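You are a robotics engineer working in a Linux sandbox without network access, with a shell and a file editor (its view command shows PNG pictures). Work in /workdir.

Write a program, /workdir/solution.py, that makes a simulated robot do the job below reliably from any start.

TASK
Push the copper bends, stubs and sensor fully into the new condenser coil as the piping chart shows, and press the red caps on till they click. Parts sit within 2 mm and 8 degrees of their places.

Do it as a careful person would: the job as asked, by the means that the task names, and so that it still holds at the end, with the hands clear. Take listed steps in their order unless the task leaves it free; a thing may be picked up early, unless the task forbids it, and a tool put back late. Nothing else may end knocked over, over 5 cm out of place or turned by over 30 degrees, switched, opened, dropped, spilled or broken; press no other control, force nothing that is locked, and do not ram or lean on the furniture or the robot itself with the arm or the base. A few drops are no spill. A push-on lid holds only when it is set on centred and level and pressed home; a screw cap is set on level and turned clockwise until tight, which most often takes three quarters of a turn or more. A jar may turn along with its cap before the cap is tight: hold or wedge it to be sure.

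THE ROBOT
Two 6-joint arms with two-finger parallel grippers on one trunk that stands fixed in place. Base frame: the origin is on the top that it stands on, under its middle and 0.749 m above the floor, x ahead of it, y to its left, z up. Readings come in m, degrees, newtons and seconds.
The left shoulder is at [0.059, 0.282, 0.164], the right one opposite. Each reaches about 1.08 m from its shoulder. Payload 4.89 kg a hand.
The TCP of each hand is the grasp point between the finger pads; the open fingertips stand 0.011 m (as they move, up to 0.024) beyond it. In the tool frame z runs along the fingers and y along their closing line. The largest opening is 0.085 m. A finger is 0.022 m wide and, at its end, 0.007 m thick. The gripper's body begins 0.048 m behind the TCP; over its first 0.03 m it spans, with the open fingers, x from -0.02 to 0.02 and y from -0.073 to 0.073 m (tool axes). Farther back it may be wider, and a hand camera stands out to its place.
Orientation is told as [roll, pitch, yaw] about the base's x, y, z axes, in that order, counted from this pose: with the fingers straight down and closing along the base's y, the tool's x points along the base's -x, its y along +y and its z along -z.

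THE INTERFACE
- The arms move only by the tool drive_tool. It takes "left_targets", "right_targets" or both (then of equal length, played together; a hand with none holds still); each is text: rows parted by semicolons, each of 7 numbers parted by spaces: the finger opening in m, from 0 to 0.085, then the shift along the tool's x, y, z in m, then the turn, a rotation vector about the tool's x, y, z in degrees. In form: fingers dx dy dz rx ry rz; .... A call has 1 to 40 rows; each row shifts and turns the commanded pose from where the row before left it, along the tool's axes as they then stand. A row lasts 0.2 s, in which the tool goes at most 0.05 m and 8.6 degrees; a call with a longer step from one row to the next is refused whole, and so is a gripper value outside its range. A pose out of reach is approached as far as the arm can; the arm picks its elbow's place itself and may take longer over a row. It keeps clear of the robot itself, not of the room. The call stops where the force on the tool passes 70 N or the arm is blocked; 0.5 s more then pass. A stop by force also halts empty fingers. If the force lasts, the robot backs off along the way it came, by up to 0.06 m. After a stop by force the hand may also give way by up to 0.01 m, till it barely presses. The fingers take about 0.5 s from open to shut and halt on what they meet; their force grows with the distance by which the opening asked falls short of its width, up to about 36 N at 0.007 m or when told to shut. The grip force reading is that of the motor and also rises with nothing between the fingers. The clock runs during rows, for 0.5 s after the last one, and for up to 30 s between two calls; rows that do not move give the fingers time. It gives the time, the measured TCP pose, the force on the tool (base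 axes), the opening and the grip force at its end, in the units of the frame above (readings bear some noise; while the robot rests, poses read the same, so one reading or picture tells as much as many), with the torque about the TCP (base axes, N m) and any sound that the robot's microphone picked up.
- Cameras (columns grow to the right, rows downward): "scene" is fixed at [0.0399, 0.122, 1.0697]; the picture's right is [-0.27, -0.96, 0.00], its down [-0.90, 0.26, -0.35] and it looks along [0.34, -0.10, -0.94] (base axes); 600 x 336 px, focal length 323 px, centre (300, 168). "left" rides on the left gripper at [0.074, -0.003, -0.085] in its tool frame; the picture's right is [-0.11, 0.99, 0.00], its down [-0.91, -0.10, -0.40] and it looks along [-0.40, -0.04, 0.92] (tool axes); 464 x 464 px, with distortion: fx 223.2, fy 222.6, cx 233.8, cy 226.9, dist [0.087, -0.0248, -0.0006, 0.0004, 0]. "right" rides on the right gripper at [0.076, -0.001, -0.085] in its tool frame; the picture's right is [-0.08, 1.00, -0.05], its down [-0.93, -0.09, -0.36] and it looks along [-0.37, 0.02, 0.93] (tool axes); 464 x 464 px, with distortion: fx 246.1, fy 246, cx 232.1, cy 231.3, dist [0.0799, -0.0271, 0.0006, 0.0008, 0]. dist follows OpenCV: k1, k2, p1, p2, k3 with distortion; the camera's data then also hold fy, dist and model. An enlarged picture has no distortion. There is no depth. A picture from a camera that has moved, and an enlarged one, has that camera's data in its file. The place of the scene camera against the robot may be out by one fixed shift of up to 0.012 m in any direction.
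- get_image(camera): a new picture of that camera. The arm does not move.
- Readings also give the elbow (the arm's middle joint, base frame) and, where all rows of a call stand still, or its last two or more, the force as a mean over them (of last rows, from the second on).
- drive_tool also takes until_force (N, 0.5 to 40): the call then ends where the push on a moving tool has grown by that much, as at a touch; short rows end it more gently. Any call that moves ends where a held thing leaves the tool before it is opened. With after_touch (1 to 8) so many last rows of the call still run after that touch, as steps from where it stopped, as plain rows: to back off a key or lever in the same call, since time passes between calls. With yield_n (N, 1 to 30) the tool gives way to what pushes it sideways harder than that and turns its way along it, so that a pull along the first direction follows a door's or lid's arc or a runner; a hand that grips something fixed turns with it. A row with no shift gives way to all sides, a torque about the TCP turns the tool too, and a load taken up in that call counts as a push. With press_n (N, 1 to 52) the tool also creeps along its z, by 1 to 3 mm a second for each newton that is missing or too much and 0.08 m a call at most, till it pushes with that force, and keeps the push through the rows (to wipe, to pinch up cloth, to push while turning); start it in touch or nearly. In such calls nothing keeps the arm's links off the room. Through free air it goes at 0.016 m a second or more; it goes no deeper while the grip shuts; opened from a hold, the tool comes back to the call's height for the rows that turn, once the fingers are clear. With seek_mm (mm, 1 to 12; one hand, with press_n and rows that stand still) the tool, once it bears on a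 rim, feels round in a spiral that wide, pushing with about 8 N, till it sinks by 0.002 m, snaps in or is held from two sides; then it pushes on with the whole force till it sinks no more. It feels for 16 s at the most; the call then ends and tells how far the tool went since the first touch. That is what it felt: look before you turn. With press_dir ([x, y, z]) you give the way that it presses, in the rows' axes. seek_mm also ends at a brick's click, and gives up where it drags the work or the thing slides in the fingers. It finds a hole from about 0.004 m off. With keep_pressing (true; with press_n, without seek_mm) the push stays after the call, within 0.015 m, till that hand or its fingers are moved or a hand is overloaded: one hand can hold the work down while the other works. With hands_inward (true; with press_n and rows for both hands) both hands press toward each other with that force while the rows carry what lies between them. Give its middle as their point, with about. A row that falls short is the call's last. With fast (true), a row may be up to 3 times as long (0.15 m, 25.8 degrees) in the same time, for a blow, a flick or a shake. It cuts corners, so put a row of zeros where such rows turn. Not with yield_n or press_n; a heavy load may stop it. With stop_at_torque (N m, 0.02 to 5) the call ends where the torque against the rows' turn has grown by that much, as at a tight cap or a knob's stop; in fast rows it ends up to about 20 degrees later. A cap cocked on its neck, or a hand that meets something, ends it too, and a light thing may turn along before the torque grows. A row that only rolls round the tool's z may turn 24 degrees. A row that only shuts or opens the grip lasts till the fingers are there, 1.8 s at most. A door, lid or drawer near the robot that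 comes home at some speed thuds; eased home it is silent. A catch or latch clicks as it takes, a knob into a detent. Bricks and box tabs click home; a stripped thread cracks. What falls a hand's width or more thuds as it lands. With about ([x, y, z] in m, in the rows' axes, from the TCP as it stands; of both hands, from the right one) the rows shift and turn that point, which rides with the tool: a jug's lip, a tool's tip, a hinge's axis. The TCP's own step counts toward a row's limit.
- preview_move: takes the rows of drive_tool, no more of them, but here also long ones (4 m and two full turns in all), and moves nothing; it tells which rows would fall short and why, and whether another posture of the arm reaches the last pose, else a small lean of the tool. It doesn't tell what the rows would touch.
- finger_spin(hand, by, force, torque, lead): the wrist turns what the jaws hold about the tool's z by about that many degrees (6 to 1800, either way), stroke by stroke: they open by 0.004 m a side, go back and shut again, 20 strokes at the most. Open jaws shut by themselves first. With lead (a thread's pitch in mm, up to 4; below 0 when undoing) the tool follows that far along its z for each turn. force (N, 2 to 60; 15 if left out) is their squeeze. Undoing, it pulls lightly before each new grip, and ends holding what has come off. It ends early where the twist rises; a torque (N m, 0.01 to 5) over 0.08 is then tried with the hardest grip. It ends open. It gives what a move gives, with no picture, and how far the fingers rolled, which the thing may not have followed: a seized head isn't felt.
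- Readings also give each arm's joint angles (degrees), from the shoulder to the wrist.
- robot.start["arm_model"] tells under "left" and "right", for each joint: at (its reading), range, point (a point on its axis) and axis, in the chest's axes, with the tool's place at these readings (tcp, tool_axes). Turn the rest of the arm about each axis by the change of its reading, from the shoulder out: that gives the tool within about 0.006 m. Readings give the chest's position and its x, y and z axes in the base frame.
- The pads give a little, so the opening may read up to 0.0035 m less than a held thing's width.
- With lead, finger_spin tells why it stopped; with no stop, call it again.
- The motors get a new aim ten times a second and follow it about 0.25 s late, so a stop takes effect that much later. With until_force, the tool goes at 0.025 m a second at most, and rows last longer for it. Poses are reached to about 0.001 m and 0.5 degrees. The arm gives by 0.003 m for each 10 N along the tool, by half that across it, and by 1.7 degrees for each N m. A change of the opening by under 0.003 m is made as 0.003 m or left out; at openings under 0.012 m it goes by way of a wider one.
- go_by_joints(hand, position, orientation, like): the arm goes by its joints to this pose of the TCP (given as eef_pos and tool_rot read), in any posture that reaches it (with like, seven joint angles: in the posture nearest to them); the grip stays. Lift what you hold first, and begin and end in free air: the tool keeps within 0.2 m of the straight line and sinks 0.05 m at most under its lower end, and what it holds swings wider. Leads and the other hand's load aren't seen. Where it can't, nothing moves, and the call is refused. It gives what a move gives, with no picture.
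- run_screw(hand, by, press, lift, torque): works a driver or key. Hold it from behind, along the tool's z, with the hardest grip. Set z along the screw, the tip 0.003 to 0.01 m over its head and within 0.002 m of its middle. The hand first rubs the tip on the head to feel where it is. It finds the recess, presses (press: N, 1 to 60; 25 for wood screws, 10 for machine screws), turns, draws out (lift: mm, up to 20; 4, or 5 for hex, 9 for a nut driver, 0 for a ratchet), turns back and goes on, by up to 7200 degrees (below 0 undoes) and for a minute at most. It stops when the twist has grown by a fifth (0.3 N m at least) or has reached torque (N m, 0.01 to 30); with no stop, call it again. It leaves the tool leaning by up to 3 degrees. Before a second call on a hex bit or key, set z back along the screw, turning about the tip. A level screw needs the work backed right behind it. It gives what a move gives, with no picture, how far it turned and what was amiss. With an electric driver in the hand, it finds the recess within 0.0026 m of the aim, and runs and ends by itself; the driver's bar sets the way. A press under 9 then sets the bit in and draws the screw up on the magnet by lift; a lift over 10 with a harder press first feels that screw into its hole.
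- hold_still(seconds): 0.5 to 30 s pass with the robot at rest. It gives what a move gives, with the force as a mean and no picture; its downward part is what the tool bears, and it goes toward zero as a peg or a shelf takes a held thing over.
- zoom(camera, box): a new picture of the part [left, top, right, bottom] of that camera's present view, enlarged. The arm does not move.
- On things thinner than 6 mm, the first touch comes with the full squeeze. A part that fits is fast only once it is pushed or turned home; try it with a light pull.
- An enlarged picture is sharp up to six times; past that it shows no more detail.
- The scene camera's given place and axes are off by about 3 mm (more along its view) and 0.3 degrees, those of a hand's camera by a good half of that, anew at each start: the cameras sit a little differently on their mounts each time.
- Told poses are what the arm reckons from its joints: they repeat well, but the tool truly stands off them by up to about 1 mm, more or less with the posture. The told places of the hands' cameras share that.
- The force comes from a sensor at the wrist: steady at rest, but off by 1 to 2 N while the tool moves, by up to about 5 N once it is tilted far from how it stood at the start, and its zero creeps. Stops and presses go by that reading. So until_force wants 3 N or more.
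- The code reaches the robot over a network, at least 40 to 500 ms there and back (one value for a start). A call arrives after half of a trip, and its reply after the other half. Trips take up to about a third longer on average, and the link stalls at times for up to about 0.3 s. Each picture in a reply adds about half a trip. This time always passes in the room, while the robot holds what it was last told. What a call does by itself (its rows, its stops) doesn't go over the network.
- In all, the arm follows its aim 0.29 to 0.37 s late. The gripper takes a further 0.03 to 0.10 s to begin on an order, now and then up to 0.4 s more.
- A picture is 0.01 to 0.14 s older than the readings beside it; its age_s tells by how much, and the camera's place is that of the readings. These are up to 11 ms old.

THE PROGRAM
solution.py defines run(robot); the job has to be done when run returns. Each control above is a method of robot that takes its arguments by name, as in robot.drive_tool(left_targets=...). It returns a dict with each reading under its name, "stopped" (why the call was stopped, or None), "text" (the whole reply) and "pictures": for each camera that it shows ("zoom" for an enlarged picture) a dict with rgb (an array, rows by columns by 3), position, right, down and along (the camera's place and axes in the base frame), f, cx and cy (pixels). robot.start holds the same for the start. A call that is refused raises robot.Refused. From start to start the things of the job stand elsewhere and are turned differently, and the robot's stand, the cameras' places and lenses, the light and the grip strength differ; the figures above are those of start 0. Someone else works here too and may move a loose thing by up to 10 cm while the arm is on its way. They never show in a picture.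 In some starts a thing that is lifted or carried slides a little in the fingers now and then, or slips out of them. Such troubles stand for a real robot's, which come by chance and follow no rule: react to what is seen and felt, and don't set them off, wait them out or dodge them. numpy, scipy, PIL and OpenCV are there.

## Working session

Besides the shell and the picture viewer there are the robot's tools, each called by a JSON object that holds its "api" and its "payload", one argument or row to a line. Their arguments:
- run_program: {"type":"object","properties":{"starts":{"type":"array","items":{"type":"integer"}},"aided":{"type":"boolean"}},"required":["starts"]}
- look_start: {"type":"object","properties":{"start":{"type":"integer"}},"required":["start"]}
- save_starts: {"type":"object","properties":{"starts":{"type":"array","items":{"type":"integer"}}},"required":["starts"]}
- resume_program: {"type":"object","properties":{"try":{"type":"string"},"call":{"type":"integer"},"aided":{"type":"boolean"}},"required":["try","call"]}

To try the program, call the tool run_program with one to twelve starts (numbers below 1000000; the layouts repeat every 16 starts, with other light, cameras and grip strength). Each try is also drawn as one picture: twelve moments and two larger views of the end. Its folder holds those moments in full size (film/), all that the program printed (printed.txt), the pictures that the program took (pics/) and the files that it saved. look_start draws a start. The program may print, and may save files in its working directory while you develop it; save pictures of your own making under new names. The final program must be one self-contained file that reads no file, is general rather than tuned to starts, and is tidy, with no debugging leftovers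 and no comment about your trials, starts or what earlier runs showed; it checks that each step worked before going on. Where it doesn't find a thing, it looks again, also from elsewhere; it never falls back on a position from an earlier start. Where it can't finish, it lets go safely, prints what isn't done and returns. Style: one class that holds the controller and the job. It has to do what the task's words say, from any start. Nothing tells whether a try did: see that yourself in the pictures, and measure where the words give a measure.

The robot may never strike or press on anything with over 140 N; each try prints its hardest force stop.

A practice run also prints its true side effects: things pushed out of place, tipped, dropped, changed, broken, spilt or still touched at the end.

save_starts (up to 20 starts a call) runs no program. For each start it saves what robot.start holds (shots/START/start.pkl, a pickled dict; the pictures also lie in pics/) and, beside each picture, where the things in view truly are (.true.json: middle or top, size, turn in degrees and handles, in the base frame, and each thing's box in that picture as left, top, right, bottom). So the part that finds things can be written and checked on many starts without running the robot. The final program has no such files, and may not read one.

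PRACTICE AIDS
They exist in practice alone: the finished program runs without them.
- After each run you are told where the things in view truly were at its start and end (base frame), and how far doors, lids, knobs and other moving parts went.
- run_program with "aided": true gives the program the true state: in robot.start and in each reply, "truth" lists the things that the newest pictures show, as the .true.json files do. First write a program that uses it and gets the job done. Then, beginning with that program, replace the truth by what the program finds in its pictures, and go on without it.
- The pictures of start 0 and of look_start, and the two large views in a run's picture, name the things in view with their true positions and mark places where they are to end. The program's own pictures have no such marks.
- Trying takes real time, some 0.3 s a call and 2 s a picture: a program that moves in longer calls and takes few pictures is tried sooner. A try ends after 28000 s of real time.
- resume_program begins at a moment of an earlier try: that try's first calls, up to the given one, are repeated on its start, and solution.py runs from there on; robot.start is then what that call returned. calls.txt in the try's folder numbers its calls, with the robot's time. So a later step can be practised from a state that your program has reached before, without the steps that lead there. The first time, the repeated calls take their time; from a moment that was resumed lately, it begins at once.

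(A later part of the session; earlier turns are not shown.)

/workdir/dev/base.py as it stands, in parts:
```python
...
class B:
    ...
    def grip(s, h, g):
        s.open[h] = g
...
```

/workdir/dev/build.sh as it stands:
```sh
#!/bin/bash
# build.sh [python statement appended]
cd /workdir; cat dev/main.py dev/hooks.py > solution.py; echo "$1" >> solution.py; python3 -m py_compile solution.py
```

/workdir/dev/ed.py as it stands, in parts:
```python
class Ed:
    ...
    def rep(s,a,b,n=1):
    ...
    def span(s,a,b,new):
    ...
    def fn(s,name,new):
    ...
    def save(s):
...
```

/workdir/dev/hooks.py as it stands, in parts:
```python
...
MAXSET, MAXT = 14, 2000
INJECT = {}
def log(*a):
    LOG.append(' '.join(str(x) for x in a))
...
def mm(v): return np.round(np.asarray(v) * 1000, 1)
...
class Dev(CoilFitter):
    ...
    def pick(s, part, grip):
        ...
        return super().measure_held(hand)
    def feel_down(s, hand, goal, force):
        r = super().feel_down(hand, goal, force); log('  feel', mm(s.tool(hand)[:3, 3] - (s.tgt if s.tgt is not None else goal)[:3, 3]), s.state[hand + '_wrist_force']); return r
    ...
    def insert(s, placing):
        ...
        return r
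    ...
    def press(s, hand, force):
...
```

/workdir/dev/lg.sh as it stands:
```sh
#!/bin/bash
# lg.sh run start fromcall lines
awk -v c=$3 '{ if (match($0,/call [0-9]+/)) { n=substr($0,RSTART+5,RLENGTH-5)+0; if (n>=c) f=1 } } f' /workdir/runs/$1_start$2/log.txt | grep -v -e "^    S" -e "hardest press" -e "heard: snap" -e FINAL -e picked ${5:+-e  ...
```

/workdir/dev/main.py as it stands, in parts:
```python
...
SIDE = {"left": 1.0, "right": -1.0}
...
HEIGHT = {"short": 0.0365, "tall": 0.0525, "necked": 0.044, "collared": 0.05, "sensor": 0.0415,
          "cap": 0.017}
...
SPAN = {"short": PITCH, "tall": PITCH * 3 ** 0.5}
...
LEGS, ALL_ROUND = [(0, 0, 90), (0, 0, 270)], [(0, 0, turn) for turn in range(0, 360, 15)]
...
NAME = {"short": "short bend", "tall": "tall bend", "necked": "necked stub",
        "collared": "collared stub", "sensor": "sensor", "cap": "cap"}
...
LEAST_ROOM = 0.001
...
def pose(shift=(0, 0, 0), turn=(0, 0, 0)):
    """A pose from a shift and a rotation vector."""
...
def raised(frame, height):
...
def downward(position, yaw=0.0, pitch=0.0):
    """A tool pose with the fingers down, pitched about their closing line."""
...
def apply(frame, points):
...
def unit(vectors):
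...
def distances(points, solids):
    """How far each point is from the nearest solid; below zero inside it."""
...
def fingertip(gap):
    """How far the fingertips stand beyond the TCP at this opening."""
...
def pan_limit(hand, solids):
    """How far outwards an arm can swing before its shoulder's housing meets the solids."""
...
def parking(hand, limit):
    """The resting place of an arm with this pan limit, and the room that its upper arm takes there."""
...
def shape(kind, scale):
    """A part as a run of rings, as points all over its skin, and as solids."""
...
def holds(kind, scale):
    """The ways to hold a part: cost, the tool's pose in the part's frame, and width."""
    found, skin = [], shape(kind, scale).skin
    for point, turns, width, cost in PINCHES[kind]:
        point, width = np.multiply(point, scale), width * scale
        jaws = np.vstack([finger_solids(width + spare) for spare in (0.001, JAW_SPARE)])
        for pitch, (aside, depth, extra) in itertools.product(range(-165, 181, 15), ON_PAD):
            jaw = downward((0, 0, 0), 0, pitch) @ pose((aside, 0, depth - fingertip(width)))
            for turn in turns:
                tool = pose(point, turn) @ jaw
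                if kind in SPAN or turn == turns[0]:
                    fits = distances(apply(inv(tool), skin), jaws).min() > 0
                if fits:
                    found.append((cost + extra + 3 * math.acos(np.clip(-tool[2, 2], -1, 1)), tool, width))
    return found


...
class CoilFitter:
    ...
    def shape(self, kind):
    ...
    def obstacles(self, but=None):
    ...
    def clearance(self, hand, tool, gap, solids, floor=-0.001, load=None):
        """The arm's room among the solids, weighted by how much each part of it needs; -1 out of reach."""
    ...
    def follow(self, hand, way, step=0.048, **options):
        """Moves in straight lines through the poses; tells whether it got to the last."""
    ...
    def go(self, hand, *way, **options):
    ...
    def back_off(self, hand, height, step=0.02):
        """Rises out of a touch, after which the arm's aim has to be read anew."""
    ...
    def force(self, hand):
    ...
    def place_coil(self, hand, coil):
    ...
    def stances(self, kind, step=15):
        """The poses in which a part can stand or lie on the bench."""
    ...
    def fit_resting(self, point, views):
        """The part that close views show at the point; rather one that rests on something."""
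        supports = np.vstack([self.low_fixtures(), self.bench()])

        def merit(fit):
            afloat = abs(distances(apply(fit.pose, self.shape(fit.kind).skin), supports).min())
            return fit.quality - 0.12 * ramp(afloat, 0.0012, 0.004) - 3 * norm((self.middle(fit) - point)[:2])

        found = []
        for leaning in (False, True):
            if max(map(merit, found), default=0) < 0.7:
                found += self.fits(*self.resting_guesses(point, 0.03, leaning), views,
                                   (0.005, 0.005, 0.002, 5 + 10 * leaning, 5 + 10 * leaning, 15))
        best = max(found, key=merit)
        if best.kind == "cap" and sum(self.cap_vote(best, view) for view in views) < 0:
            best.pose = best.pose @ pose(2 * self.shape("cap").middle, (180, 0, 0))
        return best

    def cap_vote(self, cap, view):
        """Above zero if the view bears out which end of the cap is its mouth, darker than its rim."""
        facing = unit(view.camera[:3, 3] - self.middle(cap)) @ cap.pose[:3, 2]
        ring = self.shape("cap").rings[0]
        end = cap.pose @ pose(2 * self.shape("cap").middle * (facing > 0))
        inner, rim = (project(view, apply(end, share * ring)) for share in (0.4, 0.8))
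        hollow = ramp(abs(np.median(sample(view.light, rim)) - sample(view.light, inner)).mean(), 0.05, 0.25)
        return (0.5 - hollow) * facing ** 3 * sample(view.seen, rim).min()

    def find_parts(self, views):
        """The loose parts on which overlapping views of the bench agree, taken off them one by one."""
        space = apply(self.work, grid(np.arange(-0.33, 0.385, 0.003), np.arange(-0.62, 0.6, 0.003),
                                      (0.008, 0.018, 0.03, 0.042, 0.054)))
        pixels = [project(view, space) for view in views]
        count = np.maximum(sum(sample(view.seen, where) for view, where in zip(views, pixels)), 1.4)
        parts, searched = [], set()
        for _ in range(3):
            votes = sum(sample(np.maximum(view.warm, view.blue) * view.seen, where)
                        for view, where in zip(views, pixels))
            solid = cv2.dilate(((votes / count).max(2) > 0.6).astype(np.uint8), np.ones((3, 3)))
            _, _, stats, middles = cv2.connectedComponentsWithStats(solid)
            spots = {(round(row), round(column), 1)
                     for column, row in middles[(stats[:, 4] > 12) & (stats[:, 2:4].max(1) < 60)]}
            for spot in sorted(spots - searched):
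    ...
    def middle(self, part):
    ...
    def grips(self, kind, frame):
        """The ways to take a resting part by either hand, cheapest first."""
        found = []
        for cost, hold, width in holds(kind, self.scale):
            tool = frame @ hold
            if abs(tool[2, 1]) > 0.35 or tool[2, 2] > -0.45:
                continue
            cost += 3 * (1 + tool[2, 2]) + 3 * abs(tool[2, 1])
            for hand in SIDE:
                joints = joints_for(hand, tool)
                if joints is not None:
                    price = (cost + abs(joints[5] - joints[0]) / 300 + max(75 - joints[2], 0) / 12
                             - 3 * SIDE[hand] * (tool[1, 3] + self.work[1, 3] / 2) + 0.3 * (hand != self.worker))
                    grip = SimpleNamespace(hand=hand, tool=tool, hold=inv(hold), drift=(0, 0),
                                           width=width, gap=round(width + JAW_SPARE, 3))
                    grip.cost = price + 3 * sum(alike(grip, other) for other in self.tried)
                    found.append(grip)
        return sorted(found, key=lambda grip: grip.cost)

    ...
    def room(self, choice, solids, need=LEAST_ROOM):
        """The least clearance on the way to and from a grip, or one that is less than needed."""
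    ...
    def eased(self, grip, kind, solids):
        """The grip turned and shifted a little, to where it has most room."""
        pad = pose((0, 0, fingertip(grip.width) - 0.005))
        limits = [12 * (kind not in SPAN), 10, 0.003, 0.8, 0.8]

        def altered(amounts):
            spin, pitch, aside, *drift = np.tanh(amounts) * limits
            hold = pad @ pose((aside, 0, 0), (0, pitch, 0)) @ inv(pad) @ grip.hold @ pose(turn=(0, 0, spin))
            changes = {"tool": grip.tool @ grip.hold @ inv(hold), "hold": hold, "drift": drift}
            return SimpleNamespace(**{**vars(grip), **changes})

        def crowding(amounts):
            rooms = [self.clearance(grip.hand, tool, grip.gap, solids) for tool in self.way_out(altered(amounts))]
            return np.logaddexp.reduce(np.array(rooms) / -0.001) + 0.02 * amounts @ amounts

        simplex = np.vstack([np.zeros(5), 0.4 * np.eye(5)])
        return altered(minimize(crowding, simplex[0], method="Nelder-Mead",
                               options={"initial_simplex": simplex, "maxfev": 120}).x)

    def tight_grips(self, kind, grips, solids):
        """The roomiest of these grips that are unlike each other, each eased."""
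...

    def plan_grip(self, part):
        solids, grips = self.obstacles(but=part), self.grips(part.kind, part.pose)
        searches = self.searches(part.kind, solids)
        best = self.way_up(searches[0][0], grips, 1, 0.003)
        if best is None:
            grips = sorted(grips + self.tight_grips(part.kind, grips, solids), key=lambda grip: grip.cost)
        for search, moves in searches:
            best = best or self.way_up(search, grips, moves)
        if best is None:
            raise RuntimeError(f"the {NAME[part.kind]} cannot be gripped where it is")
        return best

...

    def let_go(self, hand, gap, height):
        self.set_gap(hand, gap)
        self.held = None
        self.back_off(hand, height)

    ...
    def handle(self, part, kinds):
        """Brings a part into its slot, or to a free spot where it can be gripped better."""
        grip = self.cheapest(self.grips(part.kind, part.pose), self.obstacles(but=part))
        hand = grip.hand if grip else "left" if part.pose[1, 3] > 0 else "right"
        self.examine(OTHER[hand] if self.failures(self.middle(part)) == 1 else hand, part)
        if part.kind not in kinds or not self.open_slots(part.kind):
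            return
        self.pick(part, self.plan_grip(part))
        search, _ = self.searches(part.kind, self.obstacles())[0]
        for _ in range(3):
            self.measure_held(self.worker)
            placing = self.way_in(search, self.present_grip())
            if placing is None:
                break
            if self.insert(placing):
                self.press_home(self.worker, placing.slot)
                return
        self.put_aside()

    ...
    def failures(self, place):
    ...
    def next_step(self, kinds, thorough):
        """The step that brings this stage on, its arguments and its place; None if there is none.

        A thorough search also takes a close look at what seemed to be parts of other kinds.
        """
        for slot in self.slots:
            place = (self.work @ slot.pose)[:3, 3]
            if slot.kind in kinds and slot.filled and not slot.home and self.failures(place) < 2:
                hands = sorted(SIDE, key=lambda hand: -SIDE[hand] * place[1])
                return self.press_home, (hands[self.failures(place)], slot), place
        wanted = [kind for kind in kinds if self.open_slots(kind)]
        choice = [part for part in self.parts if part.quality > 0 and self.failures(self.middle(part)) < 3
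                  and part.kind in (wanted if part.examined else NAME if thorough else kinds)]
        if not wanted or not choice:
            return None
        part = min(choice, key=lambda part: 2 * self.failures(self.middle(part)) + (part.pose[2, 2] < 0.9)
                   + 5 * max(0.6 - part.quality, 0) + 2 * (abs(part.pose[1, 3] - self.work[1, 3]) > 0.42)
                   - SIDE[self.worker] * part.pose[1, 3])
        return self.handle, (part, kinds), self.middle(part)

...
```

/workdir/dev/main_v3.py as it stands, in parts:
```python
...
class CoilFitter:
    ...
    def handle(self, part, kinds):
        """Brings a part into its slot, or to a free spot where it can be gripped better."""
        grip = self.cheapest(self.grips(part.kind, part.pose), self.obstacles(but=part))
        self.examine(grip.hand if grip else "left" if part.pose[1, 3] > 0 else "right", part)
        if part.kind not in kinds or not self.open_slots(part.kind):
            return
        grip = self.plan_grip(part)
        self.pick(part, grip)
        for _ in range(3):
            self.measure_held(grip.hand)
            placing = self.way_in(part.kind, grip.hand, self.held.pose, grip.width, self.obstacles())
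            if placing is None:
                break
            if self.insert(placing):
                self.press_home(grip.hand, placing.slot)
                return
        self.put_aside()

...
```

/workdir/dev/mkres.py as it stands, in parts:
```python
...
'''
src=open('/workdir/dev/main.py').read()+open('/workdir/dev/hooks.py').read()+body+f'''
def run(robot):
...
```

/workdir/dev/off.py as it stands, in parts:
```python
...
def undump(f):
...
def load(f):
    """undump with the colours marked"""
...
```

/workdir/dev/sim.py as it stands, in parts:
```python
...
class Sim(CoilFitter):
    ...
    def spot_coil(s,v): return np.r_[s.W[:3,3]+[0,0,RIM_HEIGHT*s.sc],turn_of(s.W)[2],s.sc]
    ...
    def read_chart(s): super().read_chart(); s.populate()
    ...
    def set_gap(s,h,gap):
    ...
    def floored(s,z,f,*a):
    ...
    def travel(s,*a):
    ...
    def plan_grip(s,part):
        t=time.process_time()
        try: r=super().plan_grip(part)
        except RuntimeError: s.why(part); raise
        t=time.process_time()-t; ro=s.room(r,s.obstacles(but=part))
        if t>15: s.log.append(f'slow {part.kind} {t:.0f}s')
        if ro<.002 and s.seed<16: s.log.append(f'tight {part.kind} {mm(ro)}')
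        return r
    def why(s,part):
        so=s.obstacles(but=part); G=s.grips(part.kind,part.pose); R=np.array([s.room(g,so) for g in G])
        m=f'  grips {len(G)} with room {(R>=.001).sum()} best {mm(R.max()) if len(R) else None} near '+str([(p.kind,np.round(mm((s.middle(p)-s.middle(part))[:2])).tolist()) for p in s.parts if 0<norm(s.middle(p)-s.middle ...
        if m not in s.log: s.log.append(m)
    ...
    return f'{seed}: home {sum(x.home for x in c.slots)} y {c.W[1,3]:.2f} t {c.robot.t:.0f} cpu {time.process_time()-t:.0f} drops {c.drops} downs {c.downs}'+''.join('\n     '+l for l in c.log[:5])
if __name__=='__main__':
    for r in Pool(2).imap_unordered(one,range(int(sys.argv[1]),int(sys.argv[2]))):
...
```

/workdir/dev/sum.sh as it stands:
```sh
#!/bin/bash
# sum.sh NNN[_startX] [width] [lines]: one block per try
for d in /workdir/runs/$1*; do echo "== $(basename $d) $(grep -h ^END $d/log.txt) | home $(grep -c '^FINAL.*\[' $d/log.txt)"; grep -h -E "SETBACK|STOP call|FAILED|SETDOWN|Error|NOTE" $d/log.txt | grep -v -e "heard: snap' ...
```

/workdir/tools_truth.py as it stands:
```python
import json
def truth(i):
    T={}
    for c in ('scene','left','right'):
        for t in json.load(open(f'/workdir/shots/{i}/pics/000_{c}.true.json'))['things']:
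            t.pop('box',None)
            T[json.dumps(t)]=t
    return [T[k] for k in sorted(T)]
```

```bash
cd /workdir/dev && cat > drops.py <<'EOF'
from off import *
import re
for dd in sorted(glob.glob('../runs/'+sys.argv[1])):
    c,_=undump(sorted(glob.glob(dd+'/*_chart.pkl'))[0]); W=inv(c.work); prev=[]; cur=None; ev=None; o=[]
    for l in list(open(dd+'/log.txt'))+['']:
        if cur is not None and not l.startswith('    S'):
            if ev:
                new=[(k,p,t) for q,k,p,t in cur if q>.45 and all(norm(p[:2]-x[2][:2])>12 for x in prev)]
                o.append(f"{ev[0]}{'' if ev[1] is None else ' z%.0f'%ev[1][2]}: "+','.join(f"{p[:2].astype(int)} t{t} d{norm(p[:2]-(pk if ev[1] is None else ev[1])[:2]):.0f}" for k,p,t in new if k==ev[0] or len(new)==1))
            prev,cur,ev=cur,None,None
        v=lambda: np.array([float(x) for x in re.search(r'\[([^\]]*)\]',l)[1].split()])
        if l.startswith('survey'): cur=[]
        elif l.startswith('    S'): cur.append((float(l.split()[1]),l.split()[2],1000*apply(W,v()/1000),(re.search(r'truetilt (\d+)',l) or [0,'?'])[1]))
        elif l.startswith('HANDLE'): pk=1000*apply(W,v()/1000); kind=l.split()[1]
        elif 'INJECTED' in l: ev=(l.split()[4],v())
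        elif 'has slipped' in l: ev=(kind,None)
    print(dd[8:],' | '.join(o))
EOF
python3 drops.py '01[45]_*'; ./lg.sh 015 14 312 12; ./lg.sh 015 14 690 8;  grep -n -B12 -A3 "INSERT FAILED" ../runs/015_start26/log.txt | cut -c1-170
```

```text
014_start13 
014_start14 
014_start16 
014_start17 short: [ 169 -266] t90 d184
014_start18 short: [ 162 -194] t90 d60 | short: [ 173 -104] t90 d300
014_start20 short: [-85 247] t0 d62,[-142  104] t90 d100 | tall: [ -10 -219] t109 d100 | necked: [165 -64] t? d407
014_start21 short: [ 211 -369] t90 d32 | short: [ 182 -149] t90 d222 | short: [ 169 -100] t90 d303 | short: [159  68] t90 d473
014_start22 
014_start23 tall: [136 145] t90 d185 | tall: [125  53] t90 d459
014_start26 short: [ 147 -147] t90 d94 | necked: [  93 -162] t90 d273
014_start27 tall: [142 -15] t90 d334 | tall: [ 248 -422] t90 d36
014_start31 
015_start14 necked z116:  | collared z124: [-83 106] t86 d27 | cap z90:  | cap z178: [-60 573] t? d611,[122 -10] t0 d3,[-56 608] t? d643 | cap z179: [ 169 -113] t87 d93,[-100  457] t? d538
015_start16 short z184: [ 76 138] t90 d108 | tall z163: [ 76 270] t0 d1 | cap z152: [-212  -14] t88 d148 | cap z171: [ 150 -139] t0 d0 | cap z116: [ 99 -66] t89 d73
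015_start20 tall z165: [98 19] t90 d237 | necked z114: [ -40 -445] t90 d36 | necked: [ 202 -387] t? d13 | sensor z206: [127 -67] t90 d16 | cap z145: [ 107 -119] t87 d14 | cap z142: [72  0] t87 d104 | cap: 
015_start21 short: [ 352 -326] t90 d151 | tall z168: [132 353] t111 d105 | necked z116: [-91 -94] t90 d30 | collared: [  82 -228] t86 d417
015_start26 short z109: [-43 422] t0 d36 | sensor z111: [ -1 611] t? d528 | cap z166: [ -69 -118] t0 d5 | cap z219: [ -64 -132] t90 d25
015_start27 short z107: [210 437] t90 d118 | short: [ 224 -319] t90 d223 | tall z172: [ 65 -40] t79 d184 | necked z113: [-134 -373] t90 d48,[-55 593] t? d993 | sensor z180: [-51 579] t? d646
 insert front 5-back 3 tooltilt 31 room 2.4 call 315
 feel [ 0.7 -0.2 0. ] [-0.2, 1.8, 1.4]
 STOP call 322 stopped in row 3 (right hand): the held thing left the tool; the commanded pose is now the measured one
SETBACK the right hand was held up call 322 t 593.5 ['press_home', 'press_home', 'travel', 'go']
 press tall right from [ 0.1 -0.1 0.2] to [-0.1 -0.3 -0.1] [-2.3, -3.6, 49.8] 
HANDLE tall [261.1 146.6 30.7] call 330 t 608.1 cpu 41
 fit 27 2 q 0.87 tall at [260.4 145.5 30.4] tilt 0.2 ERR [ 0.4 0.5 -1.6] truetilt 0 dyaw 0.1
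 pick right w 12.1 cost 0.5 tooltilt 0 room 26.5 q [ 58. 24. 103. 128. 90. -36.] call 334
 held 28 q 0.96 foot moved [-1.4 -0.3 -1.1] [ 1.4 -0. -0.2] tall at [ 357.8 -195.9 198.3] tilt 1.5 ERR [ 0.8 -0.9 -0.7] truetilt 2 dyaw 0.5
 insert front 10-back 8 tooltilt 2 room 5.2 call 347
 feel [ 0.5 0.7 -0.1] [1.9, -0.3, 1.0]
 press tall right from [0.4 0.2 0.2] to [ 0.1 -0.4 -0.5] [-1.7, 3.7, 49.8] 
survey 58 call 692 cpu 6.8
HANDLE cap [ 357.6 -165.9 9.3] call 692 t 1328.8 cpu 134
 fit 59 2 q 0.75 cap at [ 338.8 -180.6 5.6] tilt 0.2 ERR [-0.2 0.4 0.6] truetilt 0
 pick right w 18.2 cost -0.2 tooltilt 0 room 4.0 q [ 19. 2. 143. 145. 90. -161.] call 696
SETBACK the right hand was held up call 700 t 1354.5 ['pick', 'pick', 'go']
HANDLE cap [ 338.8 -180.6 5.6] call 701 t 1357.4 cpu 140
 fit 61 2 q 0.78 cap at [ 338.9 -181.3 5.4] tilt 0.8 ERR [-0.1 -0.3 0.4] truetilt 0
 pick right w 18.2 cost 0.1 tooltilt 15 room 3.1 q [ 15. 7. 134. 126. 85. 16.] call 706
137-  held 32 q 0.89 foot moved [ 0.5 -0.4 -1. ] [ 1.   0.2 -0.3] short at [ 447.2 -112.1  203. ] tilt 15.0 ERR [ 1.2 -0.1 -1. ] truetilt 15 dyaw 0.1
138-  insert front 4-back 4 tooltilt 15 room 9.0 call 370
139-  feel [ 0.1 -0.2  4.9] [0.1, -0.1, -0.6]
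140-  feel [ 0.  -0.2 -0.5] [-0.6, 0.3, 0.6]
141-  press short left from [1. 0. 0.] to [ 0.   1.6 -0.7] [-8.7, 4.1, 50.5] 
142-HANDLE tall [394.9 164.6  29.3] call 385 t 749.2 cpu 97
143-  fit 33 2 q 0.77 tall at [394.8 162.6  30.5] tilt 0.3 ERR [0.8 0.6 0.5] truetilt 0 dyaw 0.3
144-  pick left w 11.9 cost 0.0 tooltilt 0 room 33.5 q [ 19.   3. 132. 135.  90. 105.] call 389
145-  picked 12.1 t 771.5
146-  held 34 q 0.82 foot moved [-1.8  0.9 -1.7] [-1.2 -4.7 -0.2] tall at [ 451.8 -114.4  198.2] tilt 5.2 ERR [ 1.8  0.6 -2.8] truetilt 6 dyaw 0.3
147-  insert front 5-back 3 tooltilt 5 room 4.5 call 399
148-  feel [ 0.1 -0.3 -3.3] [-1.1, -0.3, 1.0]
149:  INSERT FAILED
150-  held 35 q 0.91 foot moved [ 0.6  0.7 -2.9] [-1.   0.2 -0.1] tall at [ 451.3 -112.5  200.1] tilt 4.9 ERR [ 1.3  0.5 -0.9] truetilt 5 dyaw 0.2
151-  insert front 5-back 3 tooltilt 5 room 2.5 call 407
152-  feel [ 0.3 -0.7 -1.4] [-1.6, 0.0, 1.0]
```

```bash
cd /workdir/dev && cat > cover.py <<'EOF'
"""cover.py first last: can dropped parts be gripped?"""
import sys; A=sys.argv[1:]; sys.argv=['',0,0]
from sim import *
def scene(seed):
    c=Sim(seed%16); r=np.random.default_rng(seed); c.place_coil('left',c.spot_coil(0)); c.place_coil('right',c.spot_coil(0)); c.visit=lambda *a: True; c.read_chart()
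    for h in SIDE: c.aim[h]=parking(h,c.pan_limit[h]).tool
    t=c.T[r.integers(17)]; k=t.kind; order=list(HEIGHT); c.parts=[p for p in c.T if p is not t and order.index(p.kind)+r.uniform(-.5,.5)>order.index(k)]
    for s in c.slots: s.filled=s.home=order.index(s.kind)<order.index(k)
    so=c.obstacles(); body=c.shape(k); st=pose(turn=(0,0,r.uniform(0,360)))@c.stances(k)[-24]; sk=apply(st,body.skin[::7])
    while 1:
        f=r.random(); p=(t.pose[:3,3]*(1-f)+f*apply(c.work,(.12,0,0)))+r.normal(0,.01,3); p[2]=c.work[2,3]
        if distances(sk+p,so).min()>0: break
    a=r.uniform(0,7); d=np.array([np.cos(a),np.sin(a),0]); gap=r.exponential(.01)
    for i in range(int(r.exponential(.085)/.002)):
        if distances(sk+p+d*(.002+gap),so).min()<0 or i>130: break
        p=p+d*.002
    part=SimpleNamespace(kind=k,pose=pose(p)@st); c.parts.append(part); return c,part
def ok(c,part):
    so=c.obstacles(but=part); G=c.grips(part.kind,part.pose)
    return any(c.room(g,so)>=LEAST_ROOM for g in G) or any(c.room(g,so)>=LEAST_ROOM for g in c.tight_grips(part.kind,G,so))
def one(seed):
    c,part=scene(seed); o=''
    for i in range(4):
        if ok(c,part): return seed,i,o
        F=inv(c.work)@part.pose; m=c.middle(part)
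        o+=f" {part.kind} {mm(apply(inv(c.work),m)[:2]).round()} z{F[:2,2].round(1)} base{mm(m[:2]).round()} chart{mm(apply(inv(c.chart@pose(turn=(0,-30,0))),m)[:2]).round()}"*(i==0)
        if not hasattr(c,'plan_drag'): break
        try: part.pose=pose(c.plan_drag(part)[-1])@part.pose; o+=' drag'
        except RuntimeError: break
    return seed,-1,o
if __name__=='__main__':
    n={}
    for s,i,o in Pool(2).imap_unordered(one,range(int(A[0]),int(A[1]))):
        n[i]=n.get(i,0)+1
        if i<0: print(s,o,flush=True)
    print(n)
EOF
time timeout 560 python3 cover.py 0 400
```

```text
17  short [243. 305.] z[-0.6  0.8] base[579. 293.] chart[ 41. 255.]
67  short [183. 200.] z[0.6 0.8] base[533.  25.] chart[ 11. 242.]
100  short [74. -5.] z[-0.1  1. ] base[360. -26.] chart[-119.  -60.]
99  necked [-68. -87.] z[0.6 0.8] base[ 257. -240.] chart[-252.  -34.]
120  cap [206. 434.] z[ 0.5 -0.8] base[574. 360.] chart[ -6. 444.]
189  short [ 75. -56.] z[-0.2 -1. ] base[ 398. -114.] chart[-77.  28.]
227  short [77. 15.] z[0.1 1. ] base[ 411. -150.] chart[-102.   62.]
237  short [300. -11.] z[0.6 0.8] base[622. -62.] chart[149.  69.]
257  short [299. 343.] z[0.5 0.8] base[632. 336.] chart[ 96. 295.]
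261  short [ 72. -51.] z[-0.4  0.9] base[ 381. -154.] chart[-132.   30.]
286  short [-106.  187.] z[ 0.3 -0.9] base[118.  18.] chart[-302.  257.]
314  short [85. 92.] z[-0.8 -0.6] base[419. -61.] chart[-85.  39.]
{0: 388, -1: 12}
real	1m51.869s
user	3m21.346s
sys	0m17.221s
```

```bash
cd /workdir/dev && cat > /tmp/e.py <<'EOF'
import sys; sys.path.insert(0,'/workdir/dev')
from ed import Ed
e=Ed()
e.rep('''cost, the tool's pose in the part's frame, and width."""''','''cost, the tool's pose and the pinched point in its frame, and width."""''')
e.rep('''                    found.append((cost + extra + 3 * math.acos(np.clip(-tool[2, 2], -1, 1)), tool, width))''','''                    lean = math.acos(np.clip(-tool[2, 2], -1, 1))
                    found.append((cost + extra + 3 * lean, tool, point, width))''')
e.rep("for cost, hold, width in holds(kind, self.scale):","for cost, hold, point, width in holds(kind, self.scale):")
e.rep("hold=inv(hold), drift=(0, 0),","hold=inv(hold), point=point, drift=(0, 0),")
e.span('''        pad = pose((0, 0, fingertip(grip.width) - 0.005))''','''            changes = {''','''        pad, pinch = pose(apply(grip.hold, grip.point)), pose(grip.point)
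        on_a_round = kind not in SPAN or grip.point[0] != 0
        limits = [20 * on_a_round, 10, 0.003, 0.8, 0.8]

        def altered(amounts):
            spin, pitch, aside, *drift = np.tanh(amounts) * limits
            hold = (pad @ pose((aside, 0, 0), (0, pitch, 0)) @ inv(pad) @ grip.hold
                    @ pinch @ pose(turn=(0, 0, spin)) @ inv(pinch))
''')
e.rep('''    def plan_grip(self, part):
''','''    def plan_grip(self, part):
        """The grip with which a resting part's way into a slot begins, or None."""
''')
e.rep('''        if best is None:
            raise RuntimeError(f"the {NAME[part.kind]} cannot be gripped where it is")
        return best
''','''        return best

    def plan_drag(self, part):
        """How shut fingertips can draw a part towards open bench: the hand, its pose and the shift."""
        solids, skin = self.obstacles(but=part), apply(part.pose, self.shape(part.kind).skin[::5])

        def crowding(shift):
            gaps = [distances(skin + share * shift, solids).min() for share in (0.2, 0.4, 0.7, 1)]
            headroom = distances(skin + shift + [0, 0, 0.08], solids).min()
            return -20 * min(min(gaps) + 0.001, 0) - min(gaps[-1], 0.02) - headroom

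        touches, crest = [], skin[skin[:, 2] > skin[:, 2].max() - 0.001]
        for lean in np.linspace(0, 60, 3000):
            towards, yaw = self.random.uniform(0, 360, 2)
            tool = pose(self.random.choice(crest), (0, 0, towards)) @ pose(turn=(lean, 0, 0)) @ downward((0, 0, 0), yaw)
            touches.append(tool @ pose((*np.tanh(10 * tool[2, :2]) * [0.011, 0.007], -fingertip(0))))
        touches = [(hand, tool) for tool in touches for hand in SIDE
                   if self.clearance(hand, tool, 0, solids) > 0.003]
        for shift in sorted((pose(turn=turn)[:3, 0] * 0.04 for turn in ALL_ROUND), key=crowding)[:6]:
            for hand, tool in touches:
                if all(self.clearance(hand, pose(share * step) @ tool, 0, solids) > 0.003
                       for share in (1, 0.5) for step in (shift, shift + [0, 0, 0.04])):
                    return hand, tool, shift
        raise RuntimeError(f"the {NAME[part.kind]} cannot be reached where it is")
''')
e.rep('''    def let_go(self''','''    def drag(self, part):
        """Slides a part out of a corner in which the fingers cannot close on it."""
        hand, tool, shift = self.plan_drag(part)
        self.set_gap(hand, 0)
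        self.travel(hand, raised(pose(shift) @ tool, 0.04), [tool])
        self.go(hand, raised(tool, 0.004), until_force=8)
        zero = self.force(hand)
        self.feel_down(hand, raised(tool, -0.005), 3)
        self.press(hand, zero + 6)
        self.follow(hand, [pose(shift) @ self.aim[hand]], 0.003, until_force=15)
        self.back_off(hand, 0.04)
        self.mishaps.append(self.middle(part))
        part.pose, part.examined = pose(0.7 * shift) @ part.pose, False

    def let_go(self''')
e.rep('''        self.pick(part, self.plan_grip(part))
''','''        grip = self.plan_grip(part)
        if grip is None:
            self.drag(part)
            return
        self.pick(part, grip)
''')
e.rep('''self.failures(place) < 2:
                hands = sorted(SIDE, key=lambda hand: -SIDE[hand] * place[1])
                return self.press_home, (hands[self.failures(place)], slot), place''','''self.failures(place) < 3:
                hands = sorted(SIDE, key=lambda hand: -SIDE[hand] * place[1])
                return self.press_home, (hands[self.failures(place) % 2], slot), place''')
e.save()
e=Ed('/workdir/dev/sim.py')
e.rep('''        try: r=super().plan_grip(part)
        except RuntimeError: s.why(part); raise
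''','''        r=super().plan_grip(part)
        if r is None: s.why(part); return None
''')
e.rep('''    def why(s,part):''','''    def plan_drag(s,part):
        r=super().plan_drag(part); t=min(s.T,key=lambda t:norm(s.middle(t)-s.middle(part))); t.pose=pose(r[2])@t.pose; s.log.append('drag'); s.robot.floor=r[1][2,3]; return r
    def drag(s,part): s.floored(-1,super().drag,part)
    def why(s,part):''')
e.save()
e=Ed('/workdir/dev/hooks.py')
e.rep("    def feel_down(s,","""    def plan_drag(s, part):
        r = super().plan_drag(part); log('  DRAG', r[0], 'tooltilt %.0f' % np.degrees(np.arccos(min(1, -r[1][2, 2]))), mm(r[2]), 'call', s.robot.n); return r
    def plan_grip(s, part):
        if part.pose[2, 2] < .5 and FORCEDRAG.get(part.kind): FORCEDRAG[part.kind] -= 1; return None
        return super().plan_grip(part)
    def feel_down(s,""")
e.rep("INJECT = {}\n","INJECT = {}; FORCEDRAG = {}\n")
e.save()
EOF
python3 /tmp/e.py; sed -i 's/FAILED|SETDOWN/FAILED|DRAG|SETDOWN/' sum.sh; time timeout 560 python3 cover.py 0 700
```

```text
237  short [300. -11.] z[0.6 0.8] base[622. -62.] chart[149.  69.]
429  collared [203. 113.] z[ 0.8 -0.5] base[521.  59.] chart[ 54. 195.]
555  short [-89. -36.] z[-0.9  0.4] base[ 217. -310.] chart[-285.  -35.] drag drag drag drag
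{0: 687, 1: 9, -1: 3, 2: 1}
real	3m49.448s
user	7m9.125s
sys	0m25.230s
```

```bash
cd /workdir/dev && cat > t10.py <<'EOF'
from off import *
from multiprocessing import Pool
def one(f):
    c,d=undump(f); r=d['result']
    if r.kind!='cap' or r.quality<.5: return None
    c,d=load(f); t=[t for t in d['truth'] if 'cap' in t['name'] and norm(t['centre']-c.middle(r))<.01]
    F=[unit(v.camera[:3,3]-c.middle(r))@r.pose[:3,2] for v in d['views']]; V=[c.cap_vote(r,v)/abs(x)**3 for v,x in zip(d['views'],F)]
    if r.pose[2,2]>.9 and min(V)>.4: return None
    return f[8:-8],'q%.2f'%r.quality,'tilt %.0f'%np.degrees(np.arccos(r.pose[2,2])),t and t[0]['tilt'],' '.join('%.2f:%.2f'%x for x in zip(F,V))
if __name__=='__main__':
    for r in Pool(2).imap(one,sorted(glob.glob(f'../runs/{sys.argv[1]}/*_fit.pkl'))):
        if r: print(*r)
EOF
python3 t10.py '015*'; ./build.sh "INJECT = {'short': [.7], 'tall': [.7], 'necked': [.5], 'collared': [.6], 'sensor': [.6], 'cap': [.5, 1]}; MAXT = 3600; MAXSET = 22; FORCEDRAG = dict.fromkeys(NAME, 1)"; (timeout 3000 python3 sim.py 16 56 0.12 > /tmp/sim1.txt 2>&1 &)
```

```text
015_start14/053 q0.88 tilt 1 0 0.84:0.48 0.87:0.33
015_start14/056 q0.90 tilt 1 0 0.85:0.50 0.88:0.36
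015_start14/064 q0.92 tilt 89 87 0.09:0.48 -0.12:0.50
015_start14/065 q0.92 tilt 89 87 0.09:0.50 -0.12:0.50 0.63:0.50
015_start14/067 q0.92 tilt 87 87 0.59:0.50 -0.20:0.50
015_start14/068 q0.92 tilt 87 87 0.59:0.50 -0.20:0.50 -0.07:0.39
015_start14/070 q0.93 tilt 89 89 0.54:0.50 -0.22:0.50
015_start14/071 q0.93 tilt 89 89 0.54:0.50 -0.21:0.50 -0.25:0.50
015_start16/060 q0.92 tilt 89 89 0.06:0.42 -0.42:0.50
015_start16/061 q0.91 tilt 89 89 0.05:0.45 -0.42:0.50 0.50:0.50
015_start16/063 q0.91 tilt 91 89 0.07:0.46 -0.04:-0.48
015_start16/064 q0.93 tilt 91 89 0.07:0.41 -0.04:-0.43 -0.61:0.50
015_start16/070 q0.92 tilt 88 88 0.60:0.50 0.22:0.45
015_start16/071 q0.93 tilt 88 88 0.60:0.50 0.22:0.50 -0.15:0.50
015_start20/084 q0.92 tilt 88 87 0.51:0.50 -0.44:0.50
015_start20/085 q0.93 tilt 87 87 0.52:0.50 -0.43:0.50 0.23:0.50
015_start20/088 q0.89 tilt 87 87 -0.28:0.50 -0.18:0.50
015_start20/089 q0.90 tilt 87 87 -0.27:0.50 -0.17:0.50 0.52:0.34
015_start20/100 q0.93 tilt 87 87 -0.50:0.50 0.33:0.50
015_start20/101 q0.94 tilt 87 87 -0.49:0.50 0.33:0.44 0.23:0.50
015_start21/064 q0.87 tilt 1 0 0.83:0.50 0.85:0.36
015_start26/053 q0.84 tilt 0 0 0.84:0.43 0.86:0.16
015_start26/061 q0.79 tilt 92 90 -0.46:0.50 0.34:0.00
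015_start26/062 q0.79 tilt 93 90 -0.47:0.50 0.33:0.00 -0.52:0.50
015_start26/064 q0.90 tilt 87 87 -0.22:0.50 -0.24:0.50
015_start26/065 q0.90 tilt 87 87 -0.21:0.50 -0.24:0.50 0.56:0.50
```

{"api": "run_program", "payload": {
  "starts": [19,21,24,25,28,29],
  "aided": true
}}

```text
start 19: the program ran to its end; ended at 2339 s after 1135 calls; force stops 1, the hardest at 70 N; side effects: none; picture: runs/016_start19/film.png
truly, at the start (base frame, m): short return bend middle [0.457, 0.25, 0.012], turned -68.0 degrees; short return bend middle [0.247, -0.002, 0.012], turned -75.0 degrees; short return bend middle [0.429, -0.023, 0.012], turned -111.0 degrees; short return bend middle [0.563, 0.105, 0.012], turned -26.0 degrees; short return bend middle [0.238, -0.089, 0.012], turned -62.0 degrees; short return bend middle [0.424, -0.199, 0.012], turned -122.0 degrees; short return bend middle [0.441, -0.297, 0.012], turned -159.0 degrees; short return bend middle [0.562, -0.503, 0.012], turned -155.0 degrees; tall crossover bend middle [0.403, 0.141, 0.029], turned -95.0 degrees; necked liquid stub middle [0.32, 0.241, 0.016], turned 140.0 degrees; collared gas stub middle [0.44, -0.127, 0.019], turned -156.0 degrees; tall crossover bend middle [0.351, -0.466, 0.029], turned -95.0 degrees; necked liquid stub middle [0.201, -0.256, 0.016], turned 70.0 degrees; collared gas stub middle [0.238, -0.299, 0.019], turned -110.0 degrees; blue coil sensor middle [0.496, -0.092, 0.014], turned -180.0 degrees; red dust cap middle [0.504, 0.046, 0.002], turned -63.0 degrees
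truly, at the end (base frame, m): short return bend middle [0.331, -0.024, 0.1], turned 85.0 degrees; short return bend middle [0.348, 0.014, 0.1], turned -35.0 degrees; short return bend middle [0.34, -0.08, 0.1], turned 145.0 degrees; short return bend middle [0.318, -0.331, 0.1], turned -35.0 degrees; short return bend middle [0.336, -0.127, 0.1], turned 25.0 degrees; short return bend middle [0.33, -0.19, 0.1], turned -155.0 degrees; short return bend middle [0.326, -0.237, 0.1], turned 145.0 degrees; short return bend middle [0.335, -0.293, 0.1], turned -95.0 degrees; tall crossover bend middle [0.339, -0.08, 0.108], turned 55.0 degrees; necked liquid stub middle [0.347, -0.152, 0.104], turned 74.0 degrees; collared gas stub middle [0.308, -0.291, 0.106], turned 39.0 degrees; tall crossover bend middle [0.326, -0.237, 0.108], turned -125.0 degrees; necked liquid stub middle [0.319, -0.165, 0.104], turned 99.0 degrees; collared gas stub middle [0.358, -0.026, 0.106], turned 57.0 degrees; blue coil sensor middle [0.29, -0.156, 0.088], turned 171.0 degrees; red dust cap middle [0.308, -0.291, 0.128], turned -68.0 degrees
All parts are pressed home.

start 21: the program ran to its end; ended at 2241 s after 986 calls; force stops 1, the hardest at 70 N; side effects: none; picture: runs/016_start21/film.png
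truly, at the start (base frame, m): short return bend middle [0.461, 0.008, 0.019], turned -64.0 degrees; short return bend middle [0.358, 0.323, 0.019], turned -152.0 degrees; short return bend middle [0.188, -0.043, 0.019], turned 149.0 degrees; short return bend middle [0.45, -0.103, 0.019], turned 99.0 degrees; short return bend middle [0.406, -0.179, 0.019], turned -131.0 degrees; short return bend middle [0.46, -0.357, 0.019], turned -128.0 degrees; short return bend middle [0.222, -0.145, 0.006], turned -69.0 degrees; short return bend middle [0.178, -0.323, 0.019], turned 78.0 degrees; tall crossover bend middle [0.37, 0.217, 0.035], turned -92.0 degrees; collared gas stub middle [0.276, 0.072, 0.033], turned 10.0 degrees; tall crossover bend middle [0.341, -0.387, 0.035], turned -94.0 degrees; collared gas stub middle [0.289, -0.527, 0.025], turned 110.0 degrees; red dust cap middle [0.252, -0.033, 0.009], turned 0.0 degrees; red dust cap middle [0.259, -0.314, 0.009], turned 152.0 degrees; piping chart middle [0.585, -0.189, 0.123], turned -92.0 degrees; black test plug middle [0.414, 0.4, 0.007], turned 64.0 degrees
truly, at the end (base frame, m): short return bend middle [0.319, 0.073, 0.105], turned -33.0 degrees; short return bend middle [0.304, 0.035, 0.105], turned -93.0 degrees; short return bend middle [0.302, -0.269, 0.105], turned 147.0 degrees; short return bend middle [0.312, -0.067, 0.105], turned -153.0 degrees; short return bend middle [0.307, -0.176, 0.105], turned 147.0 degrees; short return bend middle [0.318, -0.231, 0.105], turned -93.0 degrees; short return bend middle [0.315, -0.02, 0.105], turned -33.0 degrees; short return bend middle [0.309, -0.129, 0.105], turned 27.0 degrees; tall crossover bend middle [0.315, -0.02, 0.114], turned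 -123.0 degrees; necked liquid stub middle [0.325, -0.091, 0.109], turned -37.0 degrees; collared gas stub middle [0.331, 0.033, 0.112], turned 60.0 degrees; tall crossover bend middle [0.307, -0.176, 0.114], turned -123.0 degrees; necked liquid stub middle [0.297, -0.105, 0.109], turned 175.0 degrees; collared gas stub middle [0.291, -0.23, 0.112], turned 150.0 degrees; blue coil sensor middle [0.269, -0.096, 0.094], turned 17.0 degrees; red dust cap middle [0.291, -0.23, 0.133], turned -3.0 degrees
All parts are pressed home.

start 24: the program ran to its end; ended at 2401 s after 1126 calls; force stops 0; side effects: none; picture: runs/016_start24/film.png
truly, at the start (base frame, m): short return bend middle [0.603, 0.191, 0.018], turned 136.0 degrees; short return bend middle [0.438, -0.114, 0.018], turned -90.0 degrees; short return bend middle [0.518, 0.232, 0.018], turned 101.0 degrees; short return bend middle [0.246, 0.286, 0.018], turned -105.0 degrees; short return bend middle [0.276, -0.482, 0.018], turned -87.0 degrees; short return bend middle [0.323, -0.477, 0.018], turned -35.0 degrees; short return bend middle [0.498, -0.395, 0.018], turned -130.0 degrees; short return bend middle [0.409, -0.483, 0.018], turned 66.0 degrees; tall crossover bend middle [0.405, 0.241, 0.034], turned -93.0 degrees; necked liquid stub middle [0.433, -0.045, 0.021], turned -62.0 degrees; collared gas stub middle [0.471, -0.141, 0.024], turned -110.0 degrees; tall crossover bend middle [0.371, -0.368, 0.034], turned -93.0 degrees; necked liquid stub middle [0.479, -0.243, 0.021], turned -125.0 degrees; collared gas stub middle [0.418, -0.226, 0.024], turned -65.0 degrees; blue coil sensor middle [0.25, 0.016, 0.02], turned 58.0 degrees; red dust cap middle [0.571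, 0.309, 0.008], turned -55.0 degrees
truly, at the end (base frame, m): short return bend middle [0.656, 0.182, 0.005], turned -51.0 degrees; short return bend middle [0.334, -0.232, 0.105], turned -33.0 degrees; short return bend middle [0.662, 0.198, 0.01], turned -110.0 degrees; short return bend middle [0.345, -0.03, 0.105], turned 27.0 degrees; short return bend middle [0.35, -0.195, 0.105], turned 87.0 degrees; short return bend middle [0.339, -0.139, 0.105], turned 147.0 degrees; short return bend middle [0.342, -0.092, 0.105], turned 27.0 degrees; tall crossover bend middle [0.339, -0.139, 0.113], turned -123.0 degrees; necked liquid stub middle [0.358, -0.054, 0.108], turned -55.0 degrees; collared gas stub middle [0.323, -0.193, 0.111], turned -115.0 degrees; tall crossover bend middle [0.371, -0.368, 0.034], turned -93.0 degrees; necked liquid stub middle [0.33, -0.068, 0.108], turned -176.0 degrees; collared gas stub middle [0.365, 0.071, 0.111], turned 52.0 degrees; blue coil sensor middle [0.302, -0.059, 0.093], turned 53.0 degrees; red dust cap middle [0.365, 0.071, 0.133], turned -57.0 degrees; red dust cap middle [0.323, -0.193, 0.133], turned -89.0 degrees
Not done: short bend at front 2-front 3, short bend at front 4-back 4, tall bend at front 5-back 3

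start 25: the program ran to its end; ended at 1848 s after 883 calls; force stops 0; side effects: none; picture: runs/016_start25/film.png
truly, at the start (base frame, m): short return bend middle [0.469, -0.039, 0.015], turned -47.0 degrees; short return bend middle [0.66, 0.095, 0.015], turned 73.0 degrees; short return bend middle [0.205, -0.071, 0.015], turned 167.0 degrees; short return bend middle [0.307, 0.266, 0.015], turned -135.0 degrees; short return bend middle [0.456, -0.253, 0.015], turned -35.0 degrees; short return bend middle [0.482, -0.311, 0.015], turned -10.0 degrees; short return bend middle [0.323, -0.557, 0.015], turned -3.0 degrees; short return bend middle [0.244, -0.293, 0.015], turned -158.0 degrees; tall crossover bend middle [0.415, 0.155, 0.031], turned -93.0 degrees; necked liquid stub middle [0.468, 0.223, 0.018], turned 7.0 degrees; collared gas stub middle [0.504, -0.112, 0.021], turned -179.0 degrees; tall crossover bend middle [0.381, -0.454, 0.031], turned -93.0 degrees; necked liquid stub middle [0.454, -0.178, 0.018], turned -93.0 degrees; collared gas stub middle [0.33, -0.448, 0.029], turned -17.0 degrees; blue coil sensor middle [0.413, -0.137, 0.017], turned 176.0 degrees; red dust cap middle [0.447, -0.099, 0.005], turned -128.0 degrees
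truly, at the end (base frame, m): short return bend middle [0.345, -0.314, 0.1], turned -33.0 degrees; short return bend middle [0.356, -0.116, 0.1], turned 27.0 degrees; short return bend middle [0.348, -0.017, 0.1], turned -93.0 degrees; short return bend middle [0.359, -0.071, 0.1], turned -33.0 degrees; short return bend middle [0.35, -0.223, 0.1], turned -33.0 degrees; short return bend middle [0.361, -0.277, 0.1], turned 87.0 degrees; short return bend middle [0.353, -0.177, 0.1], turned -153.0 degrees; tall crossover bend middle [0.359, -0.07, 0.108], turned -123.0 degrees; necked liquid stub middle [0.368, -0.14, 0.103], turned -57.0 degrees; collared gas stub middle [0.375, -0.018, 0.106], turned 148.0 degrees; tall crossover bend middle [0.35, -0.223, 0.108], turned 57.0 degrees; necked liquid stub middle [0.341, -0.154, 0.103], turned -144.0 degrees; collared gas stub middle [0.334, -0.276, 0.106], turned -25.0 degrees; blue coil sensor middle [0.313, -0.144, 0.088], turned -152.0 degrees; red dust cap middle [0.334, -0.276, 0.127], turned -107.0 degrees; red dust cap middle [0.375, -0.018, 0.127], turned -140.0 degrees
All parts are pressed home.

start 28: the program ran to its end; ended at 2075 s after 1024 calls; force stops 0; side effects: none; picture: runs/016_start28/film.png
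truly, at the start (base frame, m): short return bend middle [0.248, 0.199, 0.009], turned -19.0 degrees; short return bend middle [0.315, 0.347, 0.009], turned 81.0 degrees; short return bend middle [0.255, 0.024, 0.009], turned -62.0 degrees; short return bend middle [0.415, -0.037, 0.009], turned -131.0 degrees; short return bend middle [0.237, -0.188, 0.009], turned 12.0 degrees; short return bend middle [0.212, -0.47, 0.009], turned 151.0 degrees; short return bend middle [0.203, -0.348, 0.009], turned -109.0 degrees; short return bend middle [0.389, -0.452, 0.009], turned 14.0 degrees; tall crossover bend middle [0.402, 0.235, 0.025], turned -94.0 degrees; necked liquid stub middle [0.346, 0.187, 0.02], turned 145.0 degrees; collared gas stub middle [0.24, 0.081, 0.016], turned 20.0 degrees; tall crossover bend middle [0.36, -0.374, 0.025], turned -94.0 degrees; necked liquid stub middle [0.479, -0.303, 0.013], turned -103.0 degrees; collared gas stub middle [0.43, -0.258, 0.016], turned 112.0 degrees; blue coil sensor middle [0.417, 0.08, 0.011], turned 62.0 degrees; red dust cap middle [0.453, -0.1, 0.0], turned 22.0 degrees
truly, at the end (base frame, m): short return bend middle [0.348, 0.1, 0.093], turned -34.0 degrees; short return bend middle [0.343, 0.009, 0.093], turned -34.0 degrees; short return bend middle [0.333, 0.063, 0.093], turned 86.0 degrees; short return bend middle [0.326, -0.232, 0.093], turned 146.0 degrees; short return bend middle [0.339, -0.036, 0.093], turned 26.0 degrees; short return bend middle [0.335, -0.097, 0.093], turned -154.0 degrees; short return bend middle [0.332, -0.142, 0.093], turned 146.0 degrees; short return bend middle [0.342, -0.196, 0.093], turned 86.0 degrees; tall crossover bend middle [0.342, 0.009, 0.102], turned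 56.0 degrees; necked liquid stub middle [0.351, -0.06, 0.097], turned 77.0 degrees; collared gas stub middle [0.359, 0.061, 0.1], turned -138.0 degrees; tall crossover bend middle [0.332, -0.142, 0.102], turned -124.0 degrees; necked liquid stub middle [0.324, -0.073, 0.097], turned -154.0 degrees; collared gas stub middle [0.316, -0.194, 0.1], turned 153.0 degrees; blue coil sensor middle [0.297, -0.063, 0.082], turned 99.0 degrees; red dust cap middle [0.359, 0.061, 0.121], turned 3.0 degrees
All parts are pressed home.

start 29: the program ran to its end; ended at 2195 s after 978 calls; force stops 1, the hardest at 70 N; side effects: none; picture: runs/016_start29/film.png
truly, at the start (base frame, m): short return bend middle [0.391, 0.364, 0.011], turned 37.0 degrees; short return bend middle [0.555, 0.224, 0.011], turned 68.0 degrees; short return bend middle [0.247, 0.111, -0.002], turned 92.0 degrees; short return bend middle [0.418, -0.03, 0.011], turned -42.0 degrees; short return bend middle [0.429, -0.099, 0.011], turned -66.0 degrees; short return bend middle [0.354, -0.474, 0.011], turned -9.0 degrees; short return bend middle [0.206, -0.314, 0.011], turned 21.0 degrees; short return bend middle [0.226, -0.136, 0.011], turned -30.0 degrees; tall crossover bend middle [0.355, 0.246, 0.027], turned -88.0 degrees; collared gas stub middle [0.522, 0.335, 0.017], turned 112.0 degrees; tall crossover bend middle [0.375, -0.364, 0.027], turned -88.0 degrees; necked liquid stub middle [0.419, -0.186, 0.014], turned -90.0 degrees; collared gas stub middle [0.54, -0.457, 0.017], turned -67.0 degrees; blue coil sensor middle [0.406, -0.157, 0.013], turned 74.0 degrees; red dust cap middle [0.43, 0.105, 0.001], turned -154.0 degrees; red dust cap middle [0.435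, -0.242, 0.001], turned -168.0 degrees
truly, at the end (base frame, m): short return bend middle [0.674, 0.368, -0.002], turned 179.0 degrees; short return bend middle [0.32, -0.03, 0.097], turned 32.0 degrees; tall crossover bend middle [0.355, 0.246, 0.027], turned -88.0 degrees; necked liquid stub middle [0.334, -0.052, 0.1], turned 21.0 degrees; red dust cap middle [0.43, 0.105, 0.001], turned -154.0 degrees; black test plug middle [0.339, 0.455, -0.001], turned 73.0 degrees; red test plug middle [0.269, 0.454, -0.001], turned 95.0 degrees; blue test plug middle [0.269, 0.563, -0.001], turned 68.0 degrees; green test plug middle [0.155, 0.481, -0.001], turned 52.0 degrees; brown test plug middle [0.373, 0.662, -0.001], turned 149.0 degrees
CRASH
```

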